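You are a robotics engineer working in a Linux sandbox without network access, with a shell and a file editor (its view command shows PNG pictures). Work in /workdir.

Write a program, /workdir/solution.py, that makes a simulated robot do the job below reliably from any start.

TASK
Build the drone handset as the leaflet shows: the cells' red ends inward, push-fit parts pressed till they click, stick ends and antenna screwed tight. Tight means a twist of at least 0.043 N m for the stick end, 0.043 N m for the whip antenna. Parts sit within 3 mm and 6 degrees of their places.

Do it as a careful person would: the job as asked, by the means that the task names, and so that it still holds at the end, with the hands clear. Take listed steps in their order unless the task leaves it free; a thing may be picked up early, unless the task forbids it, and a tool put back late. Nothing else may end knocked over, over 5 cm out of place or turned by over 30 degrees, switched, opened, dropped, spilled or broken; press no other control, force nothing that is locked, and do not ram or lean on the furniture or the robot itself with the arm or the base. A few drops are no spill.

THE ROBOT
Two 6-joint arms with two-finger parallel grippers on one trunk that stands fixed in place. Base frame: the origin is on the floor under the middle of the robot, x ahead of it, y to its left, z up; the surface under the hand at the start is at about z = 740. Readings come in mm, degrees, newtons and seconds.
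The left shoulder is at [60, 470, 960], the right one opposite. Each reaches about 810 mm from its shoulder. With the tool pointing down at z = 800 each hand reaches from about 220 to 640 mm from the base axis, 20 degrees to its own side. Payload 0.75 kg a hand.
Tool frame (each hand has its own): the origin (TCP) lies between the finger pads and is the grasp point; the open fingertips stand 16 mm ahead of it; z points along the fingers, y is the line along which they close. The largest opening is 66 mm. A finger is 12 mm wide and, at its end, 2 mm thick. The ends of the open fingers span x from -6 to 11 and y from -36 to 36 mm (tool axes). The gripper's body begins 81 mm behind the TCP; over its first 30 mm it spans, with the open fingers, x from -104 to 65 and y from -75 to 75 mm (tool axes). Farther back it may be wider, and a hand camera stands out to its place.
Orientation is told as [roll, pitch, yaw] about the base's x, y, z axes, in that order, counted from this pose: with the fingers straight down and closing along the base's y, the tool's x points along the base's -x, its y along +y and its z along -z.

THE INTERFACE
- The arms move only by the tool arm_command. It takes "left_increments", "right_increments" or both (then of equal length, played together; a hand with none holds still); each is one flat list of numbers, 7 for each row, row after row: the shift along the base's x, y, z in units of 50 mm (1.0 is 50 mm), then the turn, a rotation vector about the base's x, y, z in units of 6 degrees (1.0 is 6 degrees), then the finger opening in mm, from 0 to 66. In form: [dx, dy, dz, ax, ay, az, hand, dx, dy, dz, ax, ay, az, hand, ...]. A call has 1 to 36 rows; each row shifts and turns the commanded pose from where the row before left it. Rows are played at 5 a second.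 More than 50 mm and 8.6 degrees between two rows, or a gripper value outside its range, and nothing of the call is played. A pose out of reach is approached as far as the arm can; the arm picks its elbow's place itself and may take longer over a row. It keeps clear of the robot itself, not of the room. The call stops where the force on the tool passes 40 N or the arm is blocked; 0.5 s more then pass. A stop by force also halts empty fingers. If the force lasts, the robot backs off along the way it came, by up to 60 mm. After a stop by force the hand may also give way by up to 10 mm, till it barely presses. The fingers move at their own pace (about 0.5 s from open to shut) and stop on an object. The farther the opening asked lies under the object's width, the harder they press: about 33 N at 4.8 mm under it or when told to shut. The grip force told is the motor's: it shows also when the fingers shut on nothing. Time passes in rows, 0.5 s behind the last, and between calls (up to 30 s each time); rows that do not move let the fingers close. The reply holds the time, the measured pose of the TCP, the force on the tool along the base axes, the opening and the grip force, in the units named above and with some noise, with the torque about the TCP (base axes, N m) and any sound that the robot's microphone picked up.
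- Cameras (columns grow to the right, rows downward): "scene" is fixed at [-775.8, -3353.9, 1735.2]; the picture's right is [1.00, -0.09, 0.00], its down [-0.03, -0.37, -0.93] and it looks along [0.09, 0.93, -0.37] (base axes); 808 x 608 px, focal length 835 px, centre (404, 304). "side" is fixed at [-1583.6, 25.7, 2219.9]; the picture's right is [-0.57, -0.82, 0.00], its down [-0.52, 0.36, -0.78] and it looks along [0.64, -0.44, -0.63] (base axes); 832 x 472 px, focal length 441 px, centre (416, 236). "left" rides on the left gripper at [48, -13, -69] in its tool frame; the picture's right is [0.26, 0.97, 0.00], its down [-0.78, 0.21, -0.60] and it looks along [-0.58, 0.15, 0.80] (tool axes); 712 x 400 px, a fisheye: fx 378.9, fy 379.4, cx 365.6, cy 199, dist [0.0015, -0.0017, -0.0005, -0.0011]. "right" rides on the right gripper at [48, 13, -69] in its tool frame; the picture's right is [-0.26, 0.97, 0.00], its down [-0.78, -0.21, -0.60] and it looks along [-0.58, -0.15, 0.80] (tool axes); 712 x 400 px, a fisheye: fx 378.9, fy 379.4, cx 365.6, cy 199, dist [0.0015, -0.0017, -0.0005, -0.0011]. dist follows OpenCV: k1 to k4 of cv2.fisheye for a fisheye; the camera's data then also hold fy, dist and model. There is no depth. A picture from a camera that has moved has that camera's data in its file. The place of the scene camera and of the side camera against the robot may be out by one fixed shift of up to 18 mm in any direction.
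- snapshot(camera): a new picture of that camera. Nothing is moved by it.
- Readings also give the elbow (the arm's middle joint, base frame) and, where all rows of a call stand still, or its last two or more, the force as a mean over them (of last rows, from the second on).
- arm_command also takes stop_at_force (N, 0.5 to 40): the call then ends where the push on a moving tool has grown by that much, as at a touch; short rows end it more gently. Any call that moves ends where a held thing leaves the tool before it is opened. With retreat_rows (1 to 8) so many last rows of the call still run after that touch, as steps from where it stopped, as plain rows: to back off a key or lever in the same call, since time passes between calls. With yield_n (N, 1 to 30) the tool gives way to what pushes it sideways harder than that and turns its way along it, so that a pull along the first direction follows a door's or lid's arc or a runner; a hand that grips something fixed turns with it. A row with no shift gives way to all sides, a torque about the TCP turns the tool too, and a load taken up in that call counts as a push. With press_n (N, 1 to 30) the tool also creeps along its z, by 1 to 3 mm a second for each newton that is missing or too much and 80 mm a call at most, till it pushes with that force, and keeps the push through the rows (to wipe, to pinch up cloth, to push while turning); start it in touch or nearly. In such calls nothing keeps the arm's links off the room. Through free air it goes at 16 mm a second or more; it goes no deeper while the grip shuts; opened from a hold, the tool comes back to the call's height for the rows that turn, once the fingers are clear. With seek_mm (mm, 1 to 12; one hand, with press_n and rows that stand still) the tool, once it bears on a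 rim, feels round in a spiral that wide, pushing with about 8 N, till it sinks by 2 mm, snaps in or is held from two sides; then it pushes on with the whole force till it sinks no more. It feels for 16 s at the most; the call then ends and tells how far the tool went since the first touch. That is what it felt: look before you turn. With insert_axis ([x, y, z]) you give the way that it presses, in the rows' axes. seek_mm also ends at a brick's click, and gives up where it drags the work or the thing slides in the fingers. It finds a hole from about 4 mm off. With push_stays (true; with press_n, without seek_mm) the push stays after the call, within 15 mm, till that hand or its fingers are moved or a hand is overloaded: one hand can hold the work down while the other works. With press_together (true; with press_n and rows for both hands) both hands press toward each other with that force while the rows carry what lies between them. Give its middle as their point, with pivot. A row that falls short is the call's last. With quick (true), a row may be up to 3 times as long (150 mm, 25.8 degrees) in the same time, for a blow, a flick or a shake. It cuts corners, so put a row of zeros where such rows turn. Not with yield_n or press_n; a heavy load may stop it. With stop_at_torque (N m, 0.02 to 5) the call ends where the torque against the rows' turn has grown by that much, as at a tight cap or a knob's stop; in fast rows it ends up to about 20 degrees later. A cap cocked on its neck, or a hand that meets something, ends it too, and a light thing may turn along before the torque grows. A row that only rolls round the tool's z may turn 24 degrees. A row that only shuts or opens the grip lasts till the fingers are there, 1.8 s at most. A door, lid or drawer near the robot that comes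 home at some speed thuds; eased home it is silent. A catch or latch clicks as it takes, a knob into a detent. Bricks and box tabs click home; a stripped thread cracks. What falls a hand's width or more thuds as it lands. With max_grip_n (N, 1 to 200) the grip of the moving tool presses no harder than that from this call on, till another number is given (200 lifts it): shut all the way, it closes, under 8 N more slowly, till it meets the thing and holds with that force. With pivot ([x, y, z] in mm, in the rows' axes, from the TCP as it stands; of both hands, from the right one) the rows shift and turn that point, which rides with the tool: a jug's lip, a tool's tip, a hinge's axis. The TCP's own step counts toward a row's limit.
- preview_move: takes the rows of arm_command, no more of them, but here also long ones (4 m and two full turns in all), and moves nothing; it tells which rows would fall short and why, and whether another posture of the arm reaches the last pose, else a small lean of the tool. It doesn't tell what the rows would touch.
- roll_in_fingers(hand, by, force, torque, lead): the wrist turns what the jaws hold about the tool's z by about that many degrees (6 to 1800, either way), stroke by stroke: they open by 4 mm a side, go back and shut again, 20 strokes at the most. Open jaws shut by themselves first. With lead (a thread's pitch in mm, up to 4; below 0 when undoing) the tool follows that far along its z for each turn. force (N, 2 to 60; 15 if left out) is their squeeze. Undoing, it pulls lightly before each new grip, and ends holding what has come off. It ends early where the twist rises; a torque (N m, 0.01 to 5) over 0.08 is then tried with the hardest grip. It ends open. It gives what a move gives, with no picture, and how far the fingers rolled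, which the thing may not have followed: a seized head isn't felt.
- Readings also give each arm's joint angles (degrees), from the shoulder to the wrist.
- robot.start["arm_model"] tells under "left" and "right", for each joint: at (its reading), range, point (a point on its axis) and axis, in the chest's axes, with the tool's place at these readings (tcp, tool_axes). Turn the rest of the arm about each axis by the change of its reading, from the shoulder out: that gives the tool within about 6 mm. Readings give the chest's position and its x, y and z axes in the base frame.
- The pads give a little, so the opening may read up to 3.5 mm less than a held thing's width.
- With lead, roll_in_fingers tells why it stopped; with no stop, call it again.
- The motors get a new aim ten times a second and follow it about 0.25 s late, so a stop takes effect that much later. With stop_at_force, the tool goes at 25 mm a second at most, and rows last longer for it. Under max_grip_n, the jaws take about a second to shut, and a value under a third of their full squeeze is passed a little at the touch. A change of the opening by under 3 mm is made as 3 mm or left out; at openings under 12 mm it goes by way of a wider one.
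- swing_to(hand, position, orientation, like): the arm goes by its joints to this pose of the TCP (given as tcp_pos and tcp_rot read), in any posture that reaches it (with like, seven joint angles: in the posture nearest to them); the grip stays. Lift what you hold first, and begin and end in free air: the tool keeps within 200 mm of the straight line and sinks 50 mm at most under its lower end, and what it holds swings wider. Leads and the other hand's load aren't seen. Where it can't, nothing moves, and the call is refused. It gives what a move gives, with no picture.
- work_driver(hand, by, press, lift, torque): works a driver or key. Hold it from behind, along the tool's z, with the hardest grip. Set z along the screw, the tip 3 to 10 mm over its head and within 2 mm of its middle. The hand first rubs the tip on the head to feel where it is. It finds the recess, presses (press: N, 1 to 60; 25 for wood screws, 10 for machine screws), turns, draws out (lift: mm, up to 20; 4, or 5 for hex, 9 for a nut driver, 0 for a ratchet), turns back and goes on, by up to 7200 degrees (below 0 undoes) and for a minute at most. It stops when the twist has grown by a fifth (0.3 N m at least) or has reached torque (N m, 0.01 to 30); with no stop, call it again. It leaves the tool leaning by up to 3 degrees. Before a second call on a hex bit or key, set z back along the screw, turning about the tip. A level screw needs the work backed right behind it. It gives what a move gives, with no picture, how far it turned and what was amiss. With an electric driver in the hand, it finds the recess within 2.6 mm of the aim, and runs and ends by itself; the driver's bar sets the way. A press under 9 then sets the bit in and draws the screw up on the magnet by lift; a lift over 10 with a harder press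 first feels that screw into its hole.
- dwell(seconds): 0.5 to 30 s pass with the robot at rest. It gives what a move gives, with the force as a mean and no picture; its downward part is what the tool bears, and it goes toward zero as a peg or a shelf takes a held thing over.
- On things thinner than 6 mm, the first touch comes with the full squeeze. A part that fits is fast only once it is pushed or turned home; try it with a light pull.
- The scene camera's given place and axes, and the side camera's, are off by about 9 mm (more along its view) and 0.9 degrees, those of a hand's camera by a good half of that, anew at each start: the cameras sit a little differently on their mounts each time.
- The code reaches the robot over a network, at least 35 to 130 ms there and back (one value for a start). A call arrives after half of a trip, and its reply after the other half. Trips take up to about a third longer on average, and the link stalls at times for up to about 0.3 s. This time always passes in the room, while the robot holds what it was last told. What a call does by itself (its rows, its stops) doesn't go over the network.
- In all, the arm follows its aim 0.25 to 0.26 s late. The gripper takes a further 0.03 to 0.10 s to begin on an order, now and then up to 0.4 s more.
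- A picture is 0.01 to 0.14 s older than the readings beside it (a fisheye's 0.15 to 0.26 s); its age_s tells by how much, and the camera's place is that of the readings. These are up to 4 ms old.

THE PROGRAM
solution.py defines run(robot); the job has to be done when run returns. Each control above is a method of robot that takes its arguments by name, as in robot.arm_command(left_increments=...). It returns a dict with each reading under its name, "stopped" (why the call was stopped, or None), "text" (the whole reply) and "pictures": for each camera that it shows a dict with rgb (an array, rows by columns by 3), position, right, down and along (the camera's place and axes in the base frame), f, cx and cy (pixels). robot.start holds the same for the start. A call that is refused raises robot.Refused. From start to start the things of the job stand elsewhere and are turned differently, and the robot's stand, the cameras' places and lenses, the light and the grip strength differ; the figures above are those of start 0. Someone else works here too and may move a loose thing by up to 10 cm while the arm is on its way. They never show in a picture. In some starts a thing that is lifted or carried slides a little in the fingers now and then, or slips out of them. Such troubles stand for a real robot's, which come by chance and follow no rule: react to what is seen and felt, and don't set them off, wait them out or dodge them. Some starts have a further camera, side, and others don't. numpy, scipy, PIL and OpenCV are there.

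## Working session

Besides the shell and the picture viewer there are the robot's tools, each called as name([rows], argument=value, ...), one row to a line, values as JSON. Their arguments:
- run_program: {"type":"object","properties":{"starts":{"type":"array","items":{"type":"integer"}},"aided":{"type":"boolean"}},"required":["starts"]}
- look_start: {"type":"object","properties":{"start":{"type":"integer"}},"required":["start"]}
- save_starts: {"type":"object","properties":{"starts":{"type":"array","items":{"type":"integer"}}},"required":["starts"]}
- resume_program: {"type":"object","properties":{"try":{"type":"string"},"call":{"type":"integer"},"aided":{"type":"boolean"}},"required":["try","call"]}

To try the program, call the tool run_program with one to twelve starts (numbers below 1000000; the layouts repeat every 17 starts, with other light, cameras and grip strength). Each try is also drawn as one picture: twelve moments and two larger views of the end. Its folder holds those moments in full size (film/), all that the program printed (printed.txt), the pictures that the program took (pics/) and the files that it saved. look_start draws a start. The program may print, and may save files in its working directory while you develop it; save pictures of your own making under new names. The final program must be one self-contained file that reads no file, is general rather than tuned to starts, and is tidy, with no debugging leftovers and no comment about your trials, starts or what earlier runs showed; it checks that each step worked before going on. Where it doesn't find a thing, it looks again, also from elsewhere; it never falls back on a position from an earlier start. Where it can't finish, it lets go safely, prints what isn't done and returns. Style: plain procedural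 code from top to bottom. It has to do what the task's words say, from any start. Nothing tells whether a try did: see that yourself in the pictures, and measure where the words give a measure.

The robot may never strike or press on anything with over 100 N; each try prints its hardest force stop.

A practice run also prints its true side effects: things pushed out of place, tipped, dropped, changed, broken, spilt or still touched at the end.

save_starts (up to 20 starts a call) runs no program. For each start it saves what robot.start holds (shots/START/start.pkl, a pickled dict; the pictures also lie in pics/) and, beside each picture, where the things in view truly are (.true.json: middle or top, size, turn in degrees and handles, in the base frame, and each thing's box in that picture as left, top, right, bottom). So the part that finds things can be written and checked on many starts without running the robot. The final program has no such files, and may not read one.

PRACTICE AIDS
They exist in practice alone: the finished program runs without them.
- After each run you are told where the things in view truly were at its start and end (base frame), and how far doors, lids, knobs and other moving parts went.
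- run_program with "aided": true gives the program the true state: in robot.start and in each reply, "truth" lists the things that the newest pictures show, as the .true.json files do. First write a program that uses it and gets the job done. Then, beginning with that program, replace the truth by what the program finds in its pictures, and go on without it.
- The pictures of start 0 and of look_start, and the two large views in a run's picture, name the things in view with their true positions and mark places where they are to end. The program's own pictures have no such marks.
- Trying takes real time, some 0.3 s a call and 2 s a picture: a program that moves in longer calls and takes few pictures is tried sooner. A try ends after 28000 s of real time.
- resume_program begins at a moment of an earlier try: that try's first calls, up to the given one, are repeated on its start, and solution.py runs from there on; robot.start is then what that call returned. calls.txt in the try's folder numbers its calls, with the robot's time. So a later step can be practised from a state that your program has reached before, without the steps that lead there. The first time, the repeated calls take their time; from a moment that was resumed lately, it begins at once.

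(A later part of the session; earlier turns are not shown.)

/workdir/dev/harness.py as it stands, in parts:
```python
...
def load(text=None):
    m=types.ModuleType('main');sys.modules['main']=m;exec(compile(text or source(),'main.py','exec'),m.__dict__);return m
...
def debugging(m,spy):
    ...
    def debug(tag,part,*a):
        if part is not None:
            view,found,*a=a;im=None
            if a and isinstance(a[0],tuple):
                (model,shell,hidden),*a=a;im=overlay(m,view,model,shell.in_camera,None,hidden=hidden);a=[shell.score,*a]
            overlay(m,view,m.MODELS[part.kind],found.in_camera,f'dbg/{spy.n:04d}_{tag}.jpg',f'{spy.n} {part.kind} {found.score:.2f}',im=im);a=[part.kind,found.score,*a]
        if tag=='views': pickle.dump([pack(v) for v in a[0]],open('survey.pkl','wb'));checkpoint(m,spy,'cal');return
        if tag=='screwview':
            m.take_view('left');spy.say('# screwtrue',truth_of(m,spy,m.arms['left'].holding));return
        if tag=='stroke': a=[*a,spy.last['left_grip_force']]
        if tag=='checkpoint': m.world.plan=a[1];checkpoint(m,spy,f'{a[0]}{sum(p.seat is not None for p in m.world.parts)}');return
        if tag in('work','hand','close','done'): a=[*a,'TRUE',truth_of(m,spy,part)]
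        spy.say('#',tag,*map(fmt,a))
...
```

run_program(starts=[0,1,2,3,4,5], aided=true)

```text
start 0: the program ran to its end; ended at 2813 s after 1786 calls; force stops 0; side effects: none; picture: runs/040_start0/film.png
truly, at the start (base frame, mm): main board middle [421.0, 426.0, 746.0], turned 0.0 degrees; round speaker middle [618.0, -272.0, 745.0], turned 94.0 degrees; round cell middle [297.0, 37.0, 749.0], turned -15.0 degrees; stick gimbal middle [301.0, 244.0, 763.0], turned 25.0 degrees; round cell middle [418.0, -312.0, 749.0], turned -152.0 degrees; stick gimbal middle [453.0, 294.0, 763.0], turned 137.0 degrees; radio module middle [348.0, -215.0, 747.0], turned 148.0 degrees; cooling fan middle [309.0, -163.0, 744.0], turned 69.0 degrees; display middle [315.0, 105.0, 750.0], turned -74.0 degrees; stick end middle [469.0, -6.0, 746.0], turned 66.0 degrees; trim knob middle [276.0, -219.0, 747.0], turned -139.0 degrees; stick end middle [531.0, -123.0, 746.0], turned 154.0 degrees; trim knob middle [587.0, 44.0, 747.0], turned -115.0 degrees; toggle switch middle [369.0, -132.0, 747.0], turned -133.0 degrees; toggle switch middle [426.0, -168.0, 747.0], turned 70.0 degrees; toggle switch middle [545.0, 263.0, 747.0], turned 115.0 degrees
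truly, at the end (base frame, mm): main board middle [472.0, 142.0, 752.0], turned -94.0 degrees; round speaker middle [351.0, 43.0, 745.0], turned 89.0 degrees; stick gimbal middle [472.0, 198.0, 769.0], turned -3.0 degrees; round cell middle [421.0, 198.0, 760.0], turned -94.0 degrees; stick gimbal middle [465.0, 88.0, 769.0], turned 86.0 degrees; display middle [456.0, 144.0, 765.0], turned -94.0 degrees; stick end middle [464.0, 185.0, 783.0], turned -11.0 degrees; trim knob middle [382.0, 601.0, 747.0], turned -34.0 degrees; stick end middle [480.0, 84.0, 784.0], turned -130.0 degrees; trim knob middle [587.0, 44.0, 747.0], turned -115.0 degrees; toggle switch middle [513.0, 66.0, 770.0], turned -94.0 degrees; toggle switch middle [514.0, 91.0, 770.0], turned -94.0 degrees; handset front shell middle [465.0, 143.0, 775.0], turned -94.0 degrees; whip antenna middle [522.0, 139.0, 815.0], turned 112.0 degrees; handset back shell middle [466.0, 143.0, 763.0], turned -94.0 degrees; boxed camera middle [330.0, -418.0, 756.0], turned -90.0 degrees
Trying again: the speaker could not be lifted
SKIPPED the speaker could not be fitted
Trying again: the switch is not where it was
SKIPPED the knob could not be fitted
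SKIPPED the knob could not be fitted
Trying again: the antenna did not go into its place
END RuntimeError('time cap')
{'swing_to': 90, 'arm_command': 2690, 'snapshot': 675} calls 1786 sim 2812.8 real 4200 fitted 15

start 1: the program ran to its end; ended at 2436 s after 1476 calls; force stops 0; side effects: none; picture: runs/040_start1/film.png
truly, at the start (base frame, mm): main board middle [374.0, 482.0, 746.0], turned -11.0 degrees; round speaker middle [691.0, -284.0, 745.0], turned -31.0 degrees; round cell middle [380.0, 150.0, 749.0], turned 60.0 degrees; stick gimbal middle [480.0, 434.0, 763.0], turned 31.0 degrees; round cell middle [409.0, -235.0, 757.0], turned -108.0 degrees; stick gimbal middle [389.0, 286.0, 763.0], turned -8.0 degrees; radio module middle [364.0, 47.0, 747.0], turned 93.0 degrees; cooling fan middle [405.0, -241.0, 744.0], turned -25.0 degrees; display middle [466.0, -227.0, 750.0], turned 55.0 degrees; stick end middle [470.0, -329.0, 746.0], turned -44.0 degrees; trim knob middle [682.0, -120.0, 747.0], turned -171.0 degrees; stick end middle [730.0, -230.0, 746.0], turned 10.0 degrees; trim knob middle [570.0, -338.0, 747.0], turned -154.0 degrees; toggle switch middle [652.0, -38.0, 747.0], turned -156.0 degrees; toggle switch middle [425.0, -69.0, 747.0], turned 103.0 degrees; toggle switch middle [642.0, 55.0, 747.0], turned -148.0 degrees
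truly, at the end (base frame, mm): main board middle [492.0, 243.0, 752.0], turned -89.0 degrees; stick gimbal middle [488.0, 298.0, 769.0], turned 0.0 degrees; stick gimbal middle [489.0, 188.0, 769.0], turned 0.0 degrees; display middle [476.0, 243.0, 765.0], turned -89.0 degrees; stick end middle [489.0, 188.0, 794.0], turned -117.0 degrees; stick end middle [488.0, 298.0, 794.0], turned 103.0 degrees; toggle switch middle [537.0, 292.0, 770.0], turned -89.0 degrees; toggle switch middle [538.0, 194.0, 770.0], turned -179.0 degrees; toggle switch middle [537.0, 317.0, 770.0], turned -180.0 degrees; toggle switch middle [538.0, 169.0, 770.0], turned 91.0 degrees; handset front shell middle [486.0, 244.0, 777.0], turned -90.0 degrees; whip antenna middle [542.0, 243.0, 815.0], turned 117.0 degrees; handset back shell middle [485.0, 243.0, 763.0], turned -90.0 degrees; boxed camera middle [380.0, -468.0, 756.0], turned -90.0 degrees; boxed receiver middle [383.0, -386.0, 751.0], turned -93.0 degrees; boxed motor middle [377.0, -552.0, 758.0], turned -91.0 degrees
Trying again: the fingers did not get round the cell
SKIPPED the knob could not be fitted
SKIPPED the knob could not be fitted
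Trying again: the fingers did not close on the stick end
Trying again: the stick end was not seen twice in the same place
{'swing_to': 97, 'arm_command': 2759, 'snapshot': 409} calls 1476 sim 2435.8 real 3849 fitted 17

start 2: the program ran to its end; ended at 2397 s after 1614 calls; force stops 0; side effects: none; picture: runs/040_start2/film.png
truly, at the start (base frame, mm): main board middle [467.0, 473.0, 746.0], turned 71.0 degrees; round speaker middle [476.0, -357.0, 745.0], turned 165.0 degrees; round cell middle [383.0, 69.0, 749.0], turned 57.0 degrees; stick gimbal middle [356.0, 218.0, 763.0], turned 19.0 degrees; round cell middle [349.0, 146.0, 749.0], turned -35.0 degrees; stick gimbal middle [346.0, 317.0, 763.0], turned -111.0 degrees; radio module middle [476.0, -269.0, 747.0], turned -142.0 degrees; cooling fan middle [330.0, -189.0, 744.0], turned -83.0 degrees; display middle [707.0, -261.0, 750.0], turned -75.0 degrees; stick end middle [403.0, 128.0, 746.0], turned 148.0 degrees; trim knob middle [465.0, -80.0, 747.0], turned 51.0 degrees; stick end middle [579.0, -229.0, 746.0], turned -14.0 degrees; trim knob middle [415.0, -293.0, 747.0], turned -52.0 degrees; toggle switch middle [335.0, -177.0, 756.0], turned 97.0 degrees; toggle switch middle [326.0, -87.0, 747.0], turned -116.0 degrees; toggle switch middle [407.0, -150.0, 747.0], turned -35.0 degrees
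truly, at the end (base frame, mm): main board middle [487.0, 317.0, 752.0], turned -96.0 degrees; stick gimbal middle [490.0, 373.0, 769.0], turned -6.0 degrees; round cell middle [429.0, 270.0, 760.0], turned 84.0 degrees; stick gimbal middle [479.0, 263.0, 769.0], turned -96.0 degrees; display middle [471.0, 319.0, 765.0], turned 84.0 degrees; stick end middle [479.0, 263.0, 794.0], turned -119.0 degrees; trim knob middle [410.0, 505.0, 747.0], turned -36.0 degrees; trim knob middle [415.0, -293.0, 747.0], turned -52.0 degrees; toggle switch middle [526.0, 239.0, 770.0], turned -6.0 degrees; toggle switch middle [538.0, 361.0, 770.0], turned 84.0 degrees; toggle switch middle [529.0, 264.0, 770.0], turned 84.0 degrees; toggle switch middle [541.0, 386.0, 770.0], turned -96.0 degrees; handset front shell middle [482.0, 318.0, 775.0], turned -95.0 degrees; whip antenna middle [538.0, 312.0, 815.0], turned -156.0 degrees; handset back shell middle [482.0, 318.0, 763.0], turned -96.0 degrees; boxed camera middle [380.0, -468.0, 756.0], turned -90.0 degrees
truly, parts that move: brown carton left bottom flap turns from 90 (shut) to 0 (open) degrees: 0 at the start, 0 to 0 on the way, 0 at the end; brown carton front bottom flap turns from 90 (shut) to 0 (open) degrees: 0 at the start, 0 to 0 on the way, 0 at the end
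SKIPPED the knob could not be fitted
SKIPPED the knob could not be fitted
SKIPPED the stick end could not be fitted
{'swing_to': 81, 'arm_command': 2617, 'snapshot': 590} calls 1614 sim 2397.3 real 3936 fitted 16

start 3: the program ran to its end; ended at 2427 s after 1419 calls; force stops 0; side effects: tx antenna is still touched; picture: runs/040_start3/film.png
truly, at the start (base frame, mm): main board middle [524.0, 270.0, 746.0], turned -48.0 degrees; round speaker middle [349.0, 49.0, 745.0], turned -91.0 degrees; round cell middle [380.0, -222.0, 749.0], turned 117.0 degrees; stick gimbal middle [425.0, 231.0, 763.0], turned -72.0 degrees; round cell middle [633.0, 156.0, 749.0], turned 107.0 degrees; stick gimbal middle [329.0, 276.0, 763.0], turned 9.0 degrees; radio module middle [561.0, 141.0, 747.0], turned -80.0 degrees; cooling fan middle [434.0, -203.0, 744.0], turned -134.0 degrees; display middle [269.0, -131.0, 750.0], turned -78.0 degrees; stick end middle [594.0, -33.0, 746.0], turned 147.0 degrees; trim knob middle [455.0, -312.0, 747.0], turned -44.0 degrees; stick end middle [360.0, 16.0, 746.0], turned 83.0 degrees; trim knob middle [346.0, -300.0, 747.0], turned 57.0 degrees; toggle switch middle [564.0, 86.0, 747.0], turned 44.0 degrees; toggle switch middle [680.0, -276.0, 747.0], turned -87.0 degrees; toggle switch middle [591.0, 33.0, 747.0], turned 167.0 degrees
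truly, at the end (base frame, mm): round speaker middle [414.0, 217.0, 751.0], turned -122.0 degrees; stick gimbal middle [467.0, 161.0, 769.0], turned 179.0 degrees; stick gimbal middle [469.0, 271.0, 769.0], turned -1.0 degrees; display middle [454.0, 216.0, 765.0], turned -91.0 degrees; stick end middle [467.0, 161.0, 794.0], turned -149.0 degrees; trim knob middle [519.0, 239.0, 784.0], turned 45.0 degrees; stick end middle [469.0, 271.0, 794.0], turned 158.0 degrees; trim knob middle [518.0, 191.0, 784.0], turned -153.0 degrees; toggle switch middle [516.0, 141.0, 770.0], turned -91.0 degrees; toggle switch middle [518.0, 289.0, 770.0], turned 179.0 degrees; toggle switch middle [517.0, 264.0, 770.0], turned -91.0 degrees; toggle switch middle [516.0, 166.0, 770.0], turned -91.0 degrees; handset front shell middle [465.0, 216.0, 775.0], turned -91.0 degrees; whip antenna middle [522.0, 215.0, 816.0], turned -123.0 degrees; handset back shell middle [465.0, 216.0, 763.0], turned -91.0 degrees; boxed camera middle [330.0, -468.0, 756.0], turned -90.0 degrees
Trying again: the switch is not where it was
Trying again: the front shell did not go into its place
Trying again: the stick end is not where it was
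END RuntimeError('time cap')
{'swing_to': 92, 'arm_command': 2764, 'snapshot': 492} calls 1419 sim 2426.7 real 4202 fitted 18

start 4: the program ran to its end; ended at 2697 s after 1728 calls; force stops 0; side effects: none; picture: runs/040_start4/film.png
truly, at the start (base frame, mm): main board middle [309.0, 141.0, 746.0], turned -148.0 degrees; round speaker middle [282.0, -304.0, 745.0], turned -131.0 degrees; round cell middle [281.0, -244.0, 749.0], turned 95.0 degrees; stick gimbal middle [622.0, 26.0, 763.0], turned 6.0 degrees; round cell middle [401.0, -232.0, 749.0], turned -39.0 degrees; stick gimbal middle [335.0, 303.0, 763.0], turned -79.0 degrees; radio module middle [338.0, -330.0, 747.0], turned -172.0 degrees; cooling fan middle [334.0, -275.0, 744.0], turned -140.0 degrees; display middle [422.0, -374.0, 750.0], turned 82.0 degrees; stick end middle [348.0, -201.0, 746.0], turned 75.0 degrees; trim knob middle [510.0, -346.0, 747.0], turned -69.0 degrees; stick end middle [604.0, -30.0, 746.0], turned -166.0 degrees; trim knob middle [663.0, -138.0, 747.0], turned 139.0 degrees; toggle switch middle [600.0, -358.0, 747.0], turned -154.0 degrees; toggle switch middle [270.0, -151.0, 747.0], turned -35.0 degrees; toggle switch middle [716.0, -183.0, 747.0], turned -152.0 degrees
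truly, at the end (base frame, mm): main board middle [436.0, 245.0, 752.0], turned -70.0 degrees; round cell middle [367.0, 276.0, 760.0], turned -69.0 degrees; stick gimbal middle [622.0, 26.0, 763.0], turned 6.0 degrees; round cell middle [404.0, 177.0, 760.0], turned 110.0 degrees; stick gimbal middle [452.0, 193.0, 769.0], turned 20.0 degrees; display middle [421.0, 240.0, 765.0], turned -70.0 degrees; stick end middle [452.0, 193.0, 794.0], turned 86.0 degrees; stick end middle [318.0, 39.0, 750.0], turned 105.0 degrees; trim knob middle [663.0, -138.0, 747.0], turned 139.0 degrees; toggle switch middle [463.0, 307.0, 770.0], turned 108.0 degrees; toggle switch middle [505.0, 191.0, 770.0], turned -160.0 degrees; toggle switch middle [454.0, 330.0, 770.0], turned 19.0 degrees; toggle switch middle [496.0, 215.0, 770.0], turned -160.0 degrees; handset front shell middle [430.0, 243.0, 775.0], turned -70.0 degrees; whip antenna middle [484.0, 262.0, 815.0], turned 141.0 degrees; handset back shell middle [431.0, 243.0, 763.0], turned -70.0 degrees
SKIPPED the gimbal could not be fitted
SKIPPED the knob could not be fitted
SKIPPED the knob could not be fitted
Trying again: the stick end is not where it was
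Trying again: the stick end is not where it was
Trying again: the stick end is not where it was
Trying again: the stick end is not where it was
SKIPPED the stick end could not be fitted
{'swing_to': 78, 'arm_command': 2668, 'snapshot': 658} calls 1728 sim 2697.4 real 4027 fitted 15

start 5: the program ran to its end; ended at 2254 s after 1423 calls; force stops 0; side effects: tx cell0 is still touched; tx gimbal1 is still touched; picture: runs/040_start5/film.png
truly, at the start (base frame, mm): main board middle [590.0, 298.0, 746.0], turned -3.0 degrees; round speaker middle [407.0, -189.0, 745.0], turned -96.0 degrees; round cell middle [629.0, -75.0, 749.0], turned -95.0 degrees; stick gimbal middle [398.0, 409.0, 763.0], turned -99.0 degrees; round cell middle [599.0, 76.0, 749.0], turned 87.0 degrees; stick gimbal middle [327.0, 201.0, 763.0], turned -180.0 degrees; radio module middle [393.0, -2.0, 747.0], turned 92.0 degrees; cooling fan middle [426.0, -275.0, 744.0], turned -91.0 degrees; display middle [489.0, -300.0, 750.0], turned -114.0 degrees; stick end middle [261.0, -212.0, 746.0], turned -167.0 degrees; trim knob middle [281.0, -27.0, 747.0], turned -73.0 degrees; stick end middle [573.0, 11.0, 746.0], turned 35.0 degrees; trim knob middle [316.0, -197.0, 747.0], turned -172.0 degrees; toggle switch middle [336.0, 26.0, 747.0], turned -178.0 degrees; toggle switch middle [556.0, -288.0, 747.0], turned 97.0 degrees; toggle switch middle [327.0, 71.0, 747.0], turned 151.0 degrees
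truly, at the end (base frame, mm): main board middle [390.0, 252.0, 752.0], turned -57.0 degrees; round cell middle [336.0, 266.0, 767.0], turned -67.0 degrees; stick gimbal middle [417.0, 205.0, 769.0], turned -57.0 degrees; round cell middle [374.0, 179.0, 760.0], turned 123.0 degrees; stick gimbal middle [359.0, 298.0, 777.0], turned -153.0 degrees; radio module middle [406.0, 262.0, 761.0], turned 123.0 degrees; cooling fan middle [406.0, 263.0, 768.0], turned 123.0 degrees; display middle [377.0, 243.0, 765.0], turned 123.0 degrees; stick end middle [261.0, -212.0, 746.0], turned -167.0 degrees; trim knob middle [281.0, -27.0, 747.0], turned -73.0 degrees; stick end middle [573.0, 11.0, 746.0], turned 35.0 degrees; trim knob middle [316.0, -197.0, 747.0], turned -172.0 degrees; toggle switch middle [469.0, 215.0, 770.0], turned 123.0 degrees; toggle switch middle [388.0, 339.0, 770.0], turned -57.0 degrees; toggle switch middle [455.0, 236.0, 770.0], turned 123.0 degrees; toggle switch middle [402.0, 318.0, 770.0], turned -56.0 degrees
Trying again: the arm was stopped on its way
SKIPPED the cell could not be fitted
Trying again: the switch did not go into its place
Trying again: the switch is not where it was
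Trying again: the gimbal did not go into its place
Trying again: the gimbal did not go into its place
Trying again: the gimbal did not go into its place
END RuntimeError('time cap')
{'swing_to': 32, 'arm_command': 2557, 'snapshot': 794} calls 1423 sim 2253.6 real 4202 fitted 11
```

```bash
cd /workdir; for r in runs/040_*; do echo "== $r"; grep -h "TROUBLE\|# END\|SKIPPED\|# parts" $r/trace.txt | cut -c1-200 | head -20; done
```

```text
== runs/040_start0
[103] # parts [('antenna', 0.74, np.False_)] missing []
[335] # TROUBLE the speaker could not be lifted
[621] # SKIPPED the speaker could not be fitted
[795] # TROUBLE the switch is not where it was
[992] # SKIPPED the knob could not be fitted
[1078] # SKIPPED the knob could not be fitted
[1640] # TROUBLE the antenna did not go into its place
[1786] # END RuntimeError('time cap')
== runs/040_start1
[93] # parts [('cell', 0.76, np.False_), ('antenna', 0.71, np.False_)] missing ['fan']
[100] # TROUBLE the fingers did not get round the cell
[743] # SKIPPED the knob could not be fitted
[831] # SKIPPED the knob could not be fitted
[858] # TROUBLE the fingers did not close on the stick end
[873] # TROUBLE the stick end was not seen twice in the same place
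== runs/040_start2
[93] # parts [('antenna', 0.71, np.False_), ('switch', 0.52, np.False_)] missing []
[729] # SKIPPED the knob could not be fitted
[811] # SKIPPED the knob could not be fitted
[1383] # SKIPPED the stick end could not be fitted
== runs/040_start3
[103] # parts [('antenna', 0.73, np.False_), ('radio module', 0.48, np.True_)] missing []
[467] # TROUBLE the switch is not where it was
[760] # TROUBLE the front shell did not go into its place
[884] # TROUBLE the stick end is not where it was
[1419] # END RuntimeError('time cap')
== runs/040_start4
[103] # parts [('antenna', 0.7, np.False_), ('radio module', 0.48, np.True_)] missing []
[986] # SKIPPED the gimbal could not be fitted
[1114] # SKIPPED the knob could not be fitted
[1204] # SKIPPED the knob could not be fitted
[1432] # TROUBLE the stick end is not where it was
[1442] # TROUBLE the stick end is not where it was
[1452] # TROUBLE the stick end is not where it was
[1462] # TROUBLE the stick end is not where it was
[1500] # SKIPPED the stick end could not be fitted
== runs/040_start5
[103] # parts [('antenna', 0.72, np.False_)] missing []
[326] # TROUBLE the arm was stopped on its way
[612] # SKIPPED the cell could not be fitted
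[902] # TROUBLE the switch did not go into its place
[956] # TROUBLE the switch is not where it was
[1207] # TROUBLE the gimbal did not go into its place
[1312] # TROUBLE the gimbal did not go into its place
[1423] # TROUBLE the gimbal did not go into its place
[1423] # END RuntimeError('time cap')
```

```bash
cd /workdir && for s in 1 3; do echo == $s; grep -h "# stroke\|# screwtrue\|crack\|SEAT 1[678]" runs/040_start$s/trace.txt | sed -e 's/^\[[0-9]*\] # //' | awk '/^screwtrue/{t=$0;next}{print $0, t}' | sed -e 's/screwtrue/T/' -e 's/, /,/g' -e 's/  */ /g' -e 's/0\.\([0-9]\)/.\1/g' | cut -c1-130; done; grep -c crack runs/040_*/trace.txt
```

```text
== 1
SEAT 16 stick end real 2245 
stroke 0 8 [-.4 -.9 1.2] -.05 [.1,.1,.05,.13,.13,.14,.1] .1 12.4 7.8 T 445 192 788 107 0
stroke 1 8 [ 1. -0. 2.] -.1 [.16,.11,.13,.09,.15,.16,.15] .15 12.4 7.3 T 445 192 788 -158 0
stroke 2 8 [1.3 .4 2.5] -.19 [.15,.1,.09,.09,.09,.1,.09] .09 12.3 8.3 T 445 191 787 -65 0
stroke 3 8 [ .5 -.5 2.3] -.14 [.16,.08,.14,.14,.11,.13,.04] .13 12.2 7.9 T 445 192 787 27 0
stroke 4 8 [ .5 -.5 2.8] -.11 [.14,.11,.14,.15,.14,.16,.14] .14 12.2 8.3 T 445 192 786 117 0
stroke 5 8 [ .1 -.3 3.2] -.15 [.11,.14,.15,.13,.18,.13,.09] .13 12.2 8.1 T 445 192 786 -153 0
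stroke 6 8 [ 1.7 -.3 2.8] -.09 [.15,.19,.1,.15,.12,.11,.15] .15 12.2 8.0 T 445 192 785 -62 0
stroke 7 8 [1.3 .3 3. ] -.05 [.14,.12,.2,.18,.17,.16,.19] .17 12.4 8.9 T 445 192 784 27 0
stroke 8 8 [-.3 .3 3.2] -.15 [.16,.14,.16,.12,.14,.14,.15] .14 12.4 9.2 T 445 192 784 -110 0
stroke 9 8 [.9 .2 3.2] -.06 [.17,.17,.16,.17,.18,.12,.16] .17 12.4 6.0 T 445 192 784 -111 0
stroke 11 12 [1.6 .8 3.2] -.07 [.18,.14,.17,.15,.18,.19,.15] .17 12.2 1.6 T 445 192 784 -111 0
stroke 12 16 [-.1 .1 2.9] -.08 [.14,.17,.15,.18,.22,.22,.11] .17 11.8 15.1 T 445 192 784 -115 0
stroke 13 22 [.2 0. 3. ] -.09 [.2,.2,.14,.16,.21,.13,.17] .17 11.5 18.6 T 445 192 784 -118 0
stroke 14 33 [.2 .1 3. ] -.14 [.25,.32,.2,.25,.3,.22,.14] .25 11.2 32.1 T 445 192 784 -118 0
SEAT 17 stick end real 3044 T 445 192 784 -118 0
stroke 0 8 [-1.6 1.3 -.6] -.13 [.15,.15,.17,.15,.07,.13,.18] .15 12.2 7.4 T 445 301 788 -38 0
stroke 1 8 [-1.3 .1 .1] -.11 [.16,.13,.13,.16,.13,.11,.14] .13 12.3 8.9 T 445 302 788 53 0
stroke 2 8 [-1.6 .7 .9] -.08 [.13,.16,.14,.13,.16,.14,.16] .14 12.3 1.3 T 445 302 787 144 0
stroke 3 8 [-2.1 -.1 1.3] -.11 [.15,.15,.12,.16,.14,.15,.07] .15 12.3 9.8 T 445 302 787 -125 0
stroke 4 8 [-1.2 .8 1.6] -.09 [.16,.17,.15,.04,.17,.16,.14] .16 12.3 9.9 T 445 302 786 -34 0
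stroke 5 8 [-1. -.3 1.7] -.14 [.17,.07,.14,.11,.15,.13,.16] .14 12.4 9.7 T 445 302 786 57 0
stroke 6 8 [-2. .8 2.2] -.14 [.14,.12,.19,.13,.16,.12,.12] .13 12.4 9.2 T 445 302 785 148 0
stroke 7 8 [-1.7 .4 2.1] -.13 [.13,.17,.15,.17,.16,.18,.17] .17 12.4 9.1 T 445 302 784 -121 0
stroke 8 8 [-1.5 .5 1.9] -.13 [.18,.17,.17,.15,.19,.13,.16] .17 12.4 8.9 T 445 302 784 109 0
stroke 11 12 [-2.2 .8 2.1] -.14 [.19,.19,.17,.14,.18,.2,.16] .18 12.3 11.6 T 445 302 784 107 0
stroke 12 16 [-.5 1.3 2.5] -.11 [.18,.2,.2,.16,.18,.19,.21] .19 12.0 16.2 T 445 302 784 102 0
stroke 13 22 [-2.6 .5 2.9] -.11 [.2,.24,.21,.13,.17,.24,.21] .21 11.8 19.6 T 445 302 784 102 0
stroke 14 33 [-1.7 .5 2.8] -.16 [.19,.29,.23,.15,.29,.24,.21] .23 11.5 31.8 T 445 302 784 102 0
SEAT 18 antenna real 3469 T 445 302 784 102 0
stroke 0 8 [-.8 -1.3 -1.8] -.06 [.11,.13,.14,.14,.13,.15,.11] .13 1.9 11.3 T 500 247 781 138 0
stroke 1 8 [-1.1 .1 -.5] -.05 [.14,.1,.15,.12,.14,.18,.12] .14 1.9 9.5 T 500 248 781 -134 0
stroke 2 8 [-1.6 .9 0. ] -.1 [.17,.16,.15,.12,.13,.15,.14] .15 1.9 9.6 T 500 249 780 -47 0
stroke 3 8 [-.7 .3 .8] -.06 [.11,.15,.13,.1,.12,.08,.07] .11 1.9 1.0 T 500 248 779 39 0
stroke 4 8 [-.9 .7 1.1] -.05 [.17,.13,.16,.14,.17,.17,.14] .16 11.1 11.6 T 500 248 779 127 0
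stroke 5 8 [.5 .9 1.8] -.07 [.16,.21,.19,.12,.23,.22,.14] .19 11.1 11.1 T 500 248 779 117 0
stroke 6 8 [0. .1 2.6] -.12 [.18,.22,.2,.12,.15,.2,.17] .18 11.2 1.1 T 500 248 779 116 0
stroke 11 12 [ .7 -1. 2.8] -.14 [.15,.16,.13,.19,.15,.21,-.02] .15 .0 25.3 T 500 248 779 116 0
stroke 12 16 [-1.5 -5.7 3.3] -.2 [.09,.09,.07,.09,.12,.12,.11] .09 .0 .0 T 540 241 779 115 0
stroke 13 22 [-1.3 -2.2 2.8] -.13 [.07,.07,.1,.11,.1,.14,.1] .1 .0 18.7 T 542 243 779 116 0
stroke 14 33 [-.2 -2.9 3.3] -.2 [.04,.08,.07,.09,.13,.12,.13] .09 .0 24.9 T 542 243 779 117 0
== 3
SEAT 16 stick end real 2726 
stroke 0 8 [.5 2.1 2.7] -.11 [.13,.12,.12,.14,.14,.12,.17] .13 12.3 1.3 T 442 191 788 84 0
stroke 1 8 [.1 2. 2.5] -.14 [.08,.12,.14,.14,.12,.14,.16] .14 12.3 9.7 T 442 191 788 174 0
stroke 2 8 [.3 .8 2.5] -.13 [.08,.15,.11,.13,.14,.11,.08] .11 12.3 9.7 T 442 191 787 -95 0
stroke 3 8 [-0. -0. 2.3] -.02 [.17,.13,.17,.12,.12,.16,.13] .13 12.3 9.5 T 442 191 787 -4 0
stroke 4 8 [.1 .8 2.4] -.1 [.14,.11,.19,.14,.11,.15,.07] .14 12.3 8.4 T 442 191 786 86 0
stroke 5 8 [.4 .5 2.5] -.1 [.14,.1,.16,.09,.13,.12,.13] .13 12.3 9.8 T 442 191 786 177 0
stroke 6 8 [-.2 1. 2.5] -.11 [.13,.13,.15,.11,.11,.12,.14] .13 12.3 9.6 T 442 191 785 -93 0
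stroke 7 8 [-.1 .7 2.5] -.13 [.11,.13,.12,.1,.12,.2,.18] .12 12.5 8.3 T 442 191 784 -2 0
stroke 8 8 [-.1 1.3 2.5] -.1 [.19,.18,.12,.12,.16,.15,.16] .16 12.5 6.4 T 442 192 784 -141 0
stroke 9 8 [-.1 1.7 2.2] -.11 [.11,.15,.16,.11,.16,.19,.16] .16 12.5 5.9 T 442 192 784 -141 0
stroke 10 8 [-.5 .1 2.4] -.06 [.17,.15,.14,.1,.21,.16,.17] .16 12.5 6.2 T 442 192 784 -141 0
stroke 11 12 [-.3 .6 2.2] -.14 [.18,.17,.16,.01,.12,.14,.09] .14 .0 26.2 T 442 192 784 -141 0
stroke 12 16 [15.4 4.6 4. ] -.12 [.14,.11,.11,.11,.13,.12,.16] .12 .0 21.4 T 457 181 785 -143 4
stroke 13 22 [8.7 3.5 4.9] -.2 [.07,.13,.09,.09,.11,.12,.1] .1 .0 6.0 T 461 176 785 -143 4
stroke 14 33 [7. 2.6 4.6] -.14 [.11,.1,.13,.11,.12,.1,.05] .11 .0 26.0 T 462 175 785 -143 5
SEAT 17 stick end real 3463 T 462 175 785 -143 5
stroke 0 8 [-3.4 .8 3.1] -.13 [.14,.1,.06,.12,.06,.13,.13] .12 12.5 1.3 T 448 283 788 18 0
stroke 1 8 [-2.5 -.1 2.3] -.14 [.12,.13,.11,.15,.07,.12,.09] .12 12.3 1.3 T 448 283 788 114 0
stroke 2 8 [-2.9 -.3 1.8] -.12 [.15,.09,.13,.12,.11,.07,.07] .11 12.3 8.6 T 448 283 787 -154 0
stroke 3 8 [-2. .2 1.8] -.11 [.18,.11,.08,.07,.09,.06,.09] .09 12.3 11.4 T 448 283 787 -62 0
stroke 4 8 [-2.2 -.1 1.7] -.11 [.07,.12,.12,.06,.15,.09,.08] .09 12.3 1.6 T 448 283 786 30 0
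stroke 5 8 [-2.5 -.6 1.1] -.08 [.09,.12,.11,.08,.07,.06,.07] .08 12.3 8.6 T 448 283 786 121 0
stroke 6 8 [-1.7 .1 1.3] -.1 [.11,.1,.09,.06,.07,.05,.11] .09 12.1 9.7 T 448 283 785 -148 0
stroke 7 8 [-1.7 .7 1. ] -.13 [.07,.07,.09,.1,.12,.16,.02] .09 .0 5.6 T 448 283 784 -58 0
stroke 8 8 [-2.3 -.7 1.5] -.06 [.22,.03,.22,.21,.08,.11,.18] .18 .0 .0 T 443 284 784 166 0
stroke 9 8 [-8.2 12.1 1.9] -.1 [.16,.16,.1,.07,.04,.13,.13] .13 .0 2.0 T 467 274 785 159 4
stroke 10 8 [-9.4 12.3 3.8] -.13 [.12,.14,.1,.13,.11,.1,.12] .12 .0 17.4 T 466 274 785 158 4
stroke 11 12 [-8.9 1.2 3.9] -.24 [.09,.1,.11,.13,.09,.11,.14] .11 .0 1.3 T 468 274 785 158 4
stroke 12 16 [-9.6 11.5 4.1] -.12 [.13,.13,.14,.14,.12,.06,.1] .13 .0 25.7 T 467 274 785 158 4
stroke 13 22 [-8.6 9.2 4.2] -.24 [.14,.17,.15,.14,.09,.17,.14] .14 .0 .1 T 469 273 785 158 4
stroke 14 33 [-8.8 1.2 3.6] -.19 [.13,.12,.14,.18,.14,.14,.12] .14 .0 25.6 T 468 273 785 158 4
SEAT 18 antenna real 4016 T 468 273 785 158 4
stroke 0 8 [1.2 2. 6.7] -.07 [.14,.07,.15,.16,.09,.1,.12] .12 11.0 11.8 T 520 216 781 131 0
stroke 1 8 [1.1 1.2 6.3] -.09 [.12,.16,.1,.09,.08,.08,.09] .09 11.0 11.8 T 
runs/040_start0/trace.txt:0
runs/040_start1/trace.txt:0
runs/040_start2/trace.txt:0
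runs/040_start3/trace.txt:0
runs/040_start4/trace.txt:0
runs/040_start5/trace.txt:0
```

```bash
cd /workdir && for s in 0 2 4; do echo == $s; grep -h "# stroke\|# screwtrue\|crack\|SEAT 1[678]" runs/040_start$s/trace.txt | sed -e 's/^\[[0-9]*\] # //' | awk '/^screwtrue/{t=$0;next}{print $0, t}' | sed -e 's/screwtrue/T/' -e 's/, /,/g' -e 's/  */ /g' -e 's/\([^0-9]\)0\.\([0-9]\)/\1.\2/g' | grep -v "stroke [1256] " | cut -c8-120; done; python3 - <<'E'
import pickle,re,collections,glob
c=collections.Counter()
for f in glob.glob('/workdir/runs/040_*/log.pkl'):
    for l in pickle.load(open(f,'rb')):
        for t in l[3]['text'].split('\n'):
            if not t.startswith(('time','left','right','chest')): c[re.sub(r'[-0-9.]+','#',t)[:130]]+=1
for k,v in c.most_common(): print(v,k)
E
```

```text
== 0
 stick end real 2791 
0 8 [ 0. -0. .8] -.1 [.08,.09,.06,.13,.04,.07,.11] .08 .0 .1 T 441 84 775 -120 87
3 8 [ .1 -1.3 3.6] -.06 [.09,.03,.06,.11,.04,.09,.07] .07 .0 5.4 T 441 85 775 -120 87
4 8 [ .3 -1.2 3.8] -.06 [.09,.09,.06,.06,.13,.09,.05] .09 .0 .8 T 441 85 775 -120 87
7 8 [.4 .1 4.2] -.07 [.07,.07,.1,.01,.09,.09,.08] .08 .0 .1 T 441 85 775 -120 87
8 8 [ .1 -.6 4.6] -.02 [.1,.03,.11,.05,.05,.11,.09] .09 .0 1.3 T 441 85 775 -120 87
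9 8 [ .1 -.3 4.6] -.16 [.06,.1,.1,.11,.09,.06,.08] .09 .0 3.0 T 441 85 775 -120 87
10 8 [-.1 -1. 4.6] -.09 [.08,.09,.06,.15,.07,.0,.06] .07 .0 5.6 T 441 85 775 -120 87
11 12 [ .6 -.6 4.4] -.14 [.06,.08,.04,.12,.06,.07,.06] .06 .0 .8 T 441 85 775 -120 87
12 16 [.2 .3 4.7] -.08 [.06,.09,.1,.09,.11,.03,.05] .09 .0 .0 T 441 85 775 -120 87
13 22 [ .5 -.7 4.9] -.09 [.01,.08,.09,.08,.07,.06,.06] .07 .0 13.6 T 441 85 775 -120 87
14 33 [-0. -.3 4.7] -.08 [.09,.09,.06,.1,.08,.05,.08] .08 .0 25.8 T 441 85 775 -120 87
 stick end real 3184 T 441 85 775 -120 87
0 8 [-.6 -.6 3.1] -.08 [.15,.13,.14,.09,.07,.1,.07] .1 .0 .1 T 418 192 775 -20 76
3 8 [.2 .8 3.8] -.14 [.11,.14,.13,.05,.15,.11,.11] .11 .0 .1 T 418 192 775 -20 76
4 8 [-.7 .2 3.6] -.09 [.11,.14,.11,.15,.14,.14,.06] .14 1.1 .0 T 418 192 775 -20 76
7 8 [-.3 .6 3.4] -.05 [.07,.13,.13,.13,.13,.09,.11] .13 .2 .1 T 418 192 775 -20 76
8 8 [-.2 .7 3.5] -.08 [.1,.12,.1,.04,.1,.11,.06] .1 .0 25.6 T 418 192 775 -20 76
9 8 [.2 1.2 3.4] -.1 [.07,.12,.09,.08,.09,.1,.1] .09 .4 .1 T 418 192 775 -20 76
10 8 [-.3 .6 3.7] -.02 [.1,.16,.05,.13,.14,.15,.14] .14 .0 .1 T 418 192 775 -20 76
11 12 [.3 .9 3.4] -.07 [.09,.16,.05,.07,.11,.1,.13] .1 .0 26.5 T 418 192 775 -20 76
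12 16 [.2 1.1 3.6] -.1 [.08,.11,.12,.12,.13,.16,.09] .12 .0 16.5 T 418 192 775 -20 76
13 22 [-.4 .8 3.4] -.1 [.09,.05,.13,.07,.09,.11,.11] .09 .0 .1 T 418 192 775 -20 76
14 33 [-.4 .4 3.5] -.1 [.11,.07,.11,.09,.11,.11,.07] .11 .0 26.0 T 418 192 775 -20 76
 antenna real 3505 T 418 192 775 -20 76
0 8 [ 2.4 -1.3 8.7] -.1 [.1,.14,.11,.08,.14,.08,.08] .1 11.0 13.1 T 
3 8 [ 1.5 -.4 7.7] -.08 [.07,.1,.14,.11,.12,.14,.16] .12 11.2 5.9 T 
4 8 [ 1.9 -1.4 7.4] -.07 [.19,.16,.12,.15,.18,.14,.12] .15 9.7 5.8 T 
7 8 [-1. -5.6 9. ] -.08 [.01,.09,.06,.08,.05,.07,-.02] .06 .0 18.5 T 
== 2
 stick end real 2312 
0 8 [ 1.8 .8 -1.2] -.11 [.11,.1,.14,.05,.07,.0,.04] .07 12.4 9.7 T 485 260 788 119 0
3 8 [.6 1.1 .6] -.07 [.04,.09,.0,.05,.07,.03,.12] .05 12.4 8.3 T 485 260 787 35 0
4 8 [.8 1.1 .8] -.1 [.11,.09,.13,.04,.04,.07,.04] .07 12.1 8.6 T 485 261 786 126 0
7 8 [.7 1. 2. ] -.11 [.07,.12,.1,.16,.1,.14,.1] .1 12.4 8.6 T 485 261 784 35 0
8 8 [.2 .3 1.8] .0 [.2,.12,.14,.06,.14,.12,.07] .12 12.1 9.1 T 485 261 784 -107 0
9 8 [1.3 1.2 1.7] -.15 [.1,.11,.1,.13,.14,.16,.09] .11 12.4 8.9 T 485 261 784 -111 0
10 8 [.6 .6 1.7] -.06 [.17,.13,.11,.19,.11,.15,.13] .13 12.4 8.0 T 485 261 784 -112 0
11 12 [.6 .6 1.8] -.03 [.14,.1,.13,.18,.1,.08,.15] .13 12.1 12.2 T 485 261 784 -112 0
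12 16 [.8 .3 1.6] -.03 [.11,.17,.18,.21,.16,.13,.12] .16 12.1 14.7 T 485 261 784 -114 0
13 22 [.8 1.7 1.9] -.11 [.12,.13,.15,.2,.18,.14,.12] .14 11.8 19.4 T 485 261 784 -114 0
14 33 [.7 .9 1.8] -.09 [.23,.22,.27,.23,.22,.19,.24] .23 11.5 33.0 T 485 261 784 -114 0
 stick end real 2986 T 485 261 784 -114 0
 antenna real 3432 T 485 261 784 -114 0
0 8 [ .7 -2.1 -.1] -.04 [.08,.08,.12,.08,.04,.08,.07] .08 10.8 12.0 T 540 316 781 130 0
3 8 [-.2 -3.2 2.8] -.11 [.08,.08,.12,.1,.11,.18,.11] .11 10.8 10.1 T 541 317 779 42 0
4 8 [ 1.5 -2.2 3.5] -.09 [.09,.14,.11,.12,.16,.12,.14] .12 11.2 10.7 T 539 315 779 -150 0
7 8 [-0. -3.7 4.6] -.04 [.16,.14,.2,.15,.16,.13,.15] .15 11.2 12.2 T 540 314 779 -152 0
8 8 [ .5 -3.4 5. ] -.02 [.13,.15,.2,.11,.18,.17,.21] .17 11.2 12.1 T 540 315 779 -151 0
9 8 [ .7 -3.7 5.3] -.02 [.1,.13,.11,.15,.14,.15,.12] .13 11.5 6.9 T 540 315 779 -151 0
10 8 [ 0. -3.5 5. ] .01 [.16,.13,.17,.11,.16,.18,.13] .16 11.2 12.0 T 540 315 779 -151 0
11 12 [ 1.2 -4. 5.2] -.09 [.05,.15,.16,.16,.1,.24,.14] .15 11.2 11.5 T 540 315 779 -151 0
12 16 [ .3 -3.7 5.2] -.11 [.11,.13,.23,.18,.11,.16,.16] .16 10.8 15.3 T 540 315 779 -151 0
13 22 [-.9 -3.4 4.9] -.09 [.17,.2,.25,.15,.16,.28,.19] .19 10.8 19.2 T 540 315 779 -152 0
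14 33 [ 1.1 -4. 5.4] -.09 [.12,.23,.34,.23,.15,.25,.24] .23 10.5 33.0 T 541 315 779 -153 0
== 4
 stick end real 3005 
0 8 [-.6 -2.1 -2.2] -.14 [.06,.11,.13,.08,.11,.06,.11] .11 12.4 8.5 T 445 161 788 -72 0
3 8 [ .5 -.6 1.6] -.11 [.1,.14,.14,.1,.13,.07,.13] .13 12.2 8.9 T 445 162 787 -155 0
4 8 [ .3 -.6 2.1] -.13 [.11,.09,.11,.07,.08,.08,.11] .09 12.2 8.5 T 444 162 786 -63 0
7 8 [ .4 -.8 3.1] -.05 [.14,.13,.12,.18,.1,.13,.14] .13 12.2 9.5 T 444 162 784 -154 0
8 8 [ 1.6 -.9 2.6] -.12 [.13,.1,.15,.18,.13,.15,.14] .14 12.2 9.3 T 444 162 784 74 0
9 8 [ 1.7 -.2 2.8] -.13 [.15,.18,.14,.17,.09,.16,.11] .15 12.2 8.5 T 444 162 784 74 0
10 8 [ 1.3 -.4 2.9] -.14 [.13,.09,.1,.15,.15,.11,.21] .13 12.2 8.6 T 444 162 784 74 0
11 12 [1.1 .3 3.2] -.13 [.14,.1,.14,.18,.14,.21,.12] .14 12.2 12.7 T 444 162 784 73 0
12 16 [ .8 -.2 3.1] -.13 [.09,.22,.18,.17,.13,.15,.18] .17 12.0 16.7 T 444 162 784 69 0
13 22 [ .5 -.8 3.3] -.06 [.1,.16,.22,.08,.13,.2,.19] .16 12.0 19.0 T 444 162 784 67 0
14 33 [ 1.3 -.4 3.2] -.08 [.18,.28,.31,.17,.14,.32,.24] .24 11.5 33.0 T 444 162 784 67 0
 stick end real 3442 T 444 162 784 67 0
 antenna real 3620 T 444 162 784 67 0
0 8 [-.1 -2.4 -4.5] -.01 [.09,.15,.13,.09,.11,.08,.06] .09 10.9 13.0 T 
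3 8 [ 1.4 -1.9 -.3] -.13 [.08,.06,.14,.12,.07,.1,.08] .08 10.9 13.3 T 
4 8 [ 1.3 -1.5 .8] -.05 [.22,.19,.19,.13,.16,.18,.12] .18 1.1 5.9 T 
7 8 [ 2. -1.3 2.3] -.11 [.08,.12,.12,.13,.1,.07,.1] .1 .0 6.0 T 484 262 779 141 0
8 8 [ .9 -1.4 2.2] -.15 [.04,.12,.11,.08,.13,.1,.12] .11 .0 7.3 T 484 262 779 141 0
9 8 [ 2.1 -2.5 2.6] -.11 [.07,.14,.11,.09,.11,.06,.06] .09 .0 7.2 T 484 262 779 141 0
10 8 [ 1.7 -2.5 2.8] -.15 [.05,.1,.13,.12,.09,.12,.06] .1 .0 6.4 T 484 262 779 141 0
11 12 [ 2. -2.8 2.8] -.08 [.11,.15,.12,.12,.05,.09,.14] .12 .0 6.6 T 484 262 779 141 0
12 16 [ .8 -2.4 2.2] -.15 [.09,.15,.15,.13,.12,.12,.1] .12 .6 .1 T 484 262 779 141 0
13 22 [ 1.7 -2.7 2.4] -.06 [.12,.07,.1,.05,.09,.09,.14] .09 .0 11.6 T 484 262 779 141 0
14 33 [ 1.5 -2.5 2.5] -.12 [.08,.1,.08,.09,.09,.03,.07] .08 .0 26.2 T 484 262 779 141 0
44 heard: snap
8 stopped in row # (left hand): the held thing left the tool; the commanded pose is now the measured one
1 stopped in row # (right hand): the held thing left the tool; the commanded pose is now the measured one
```

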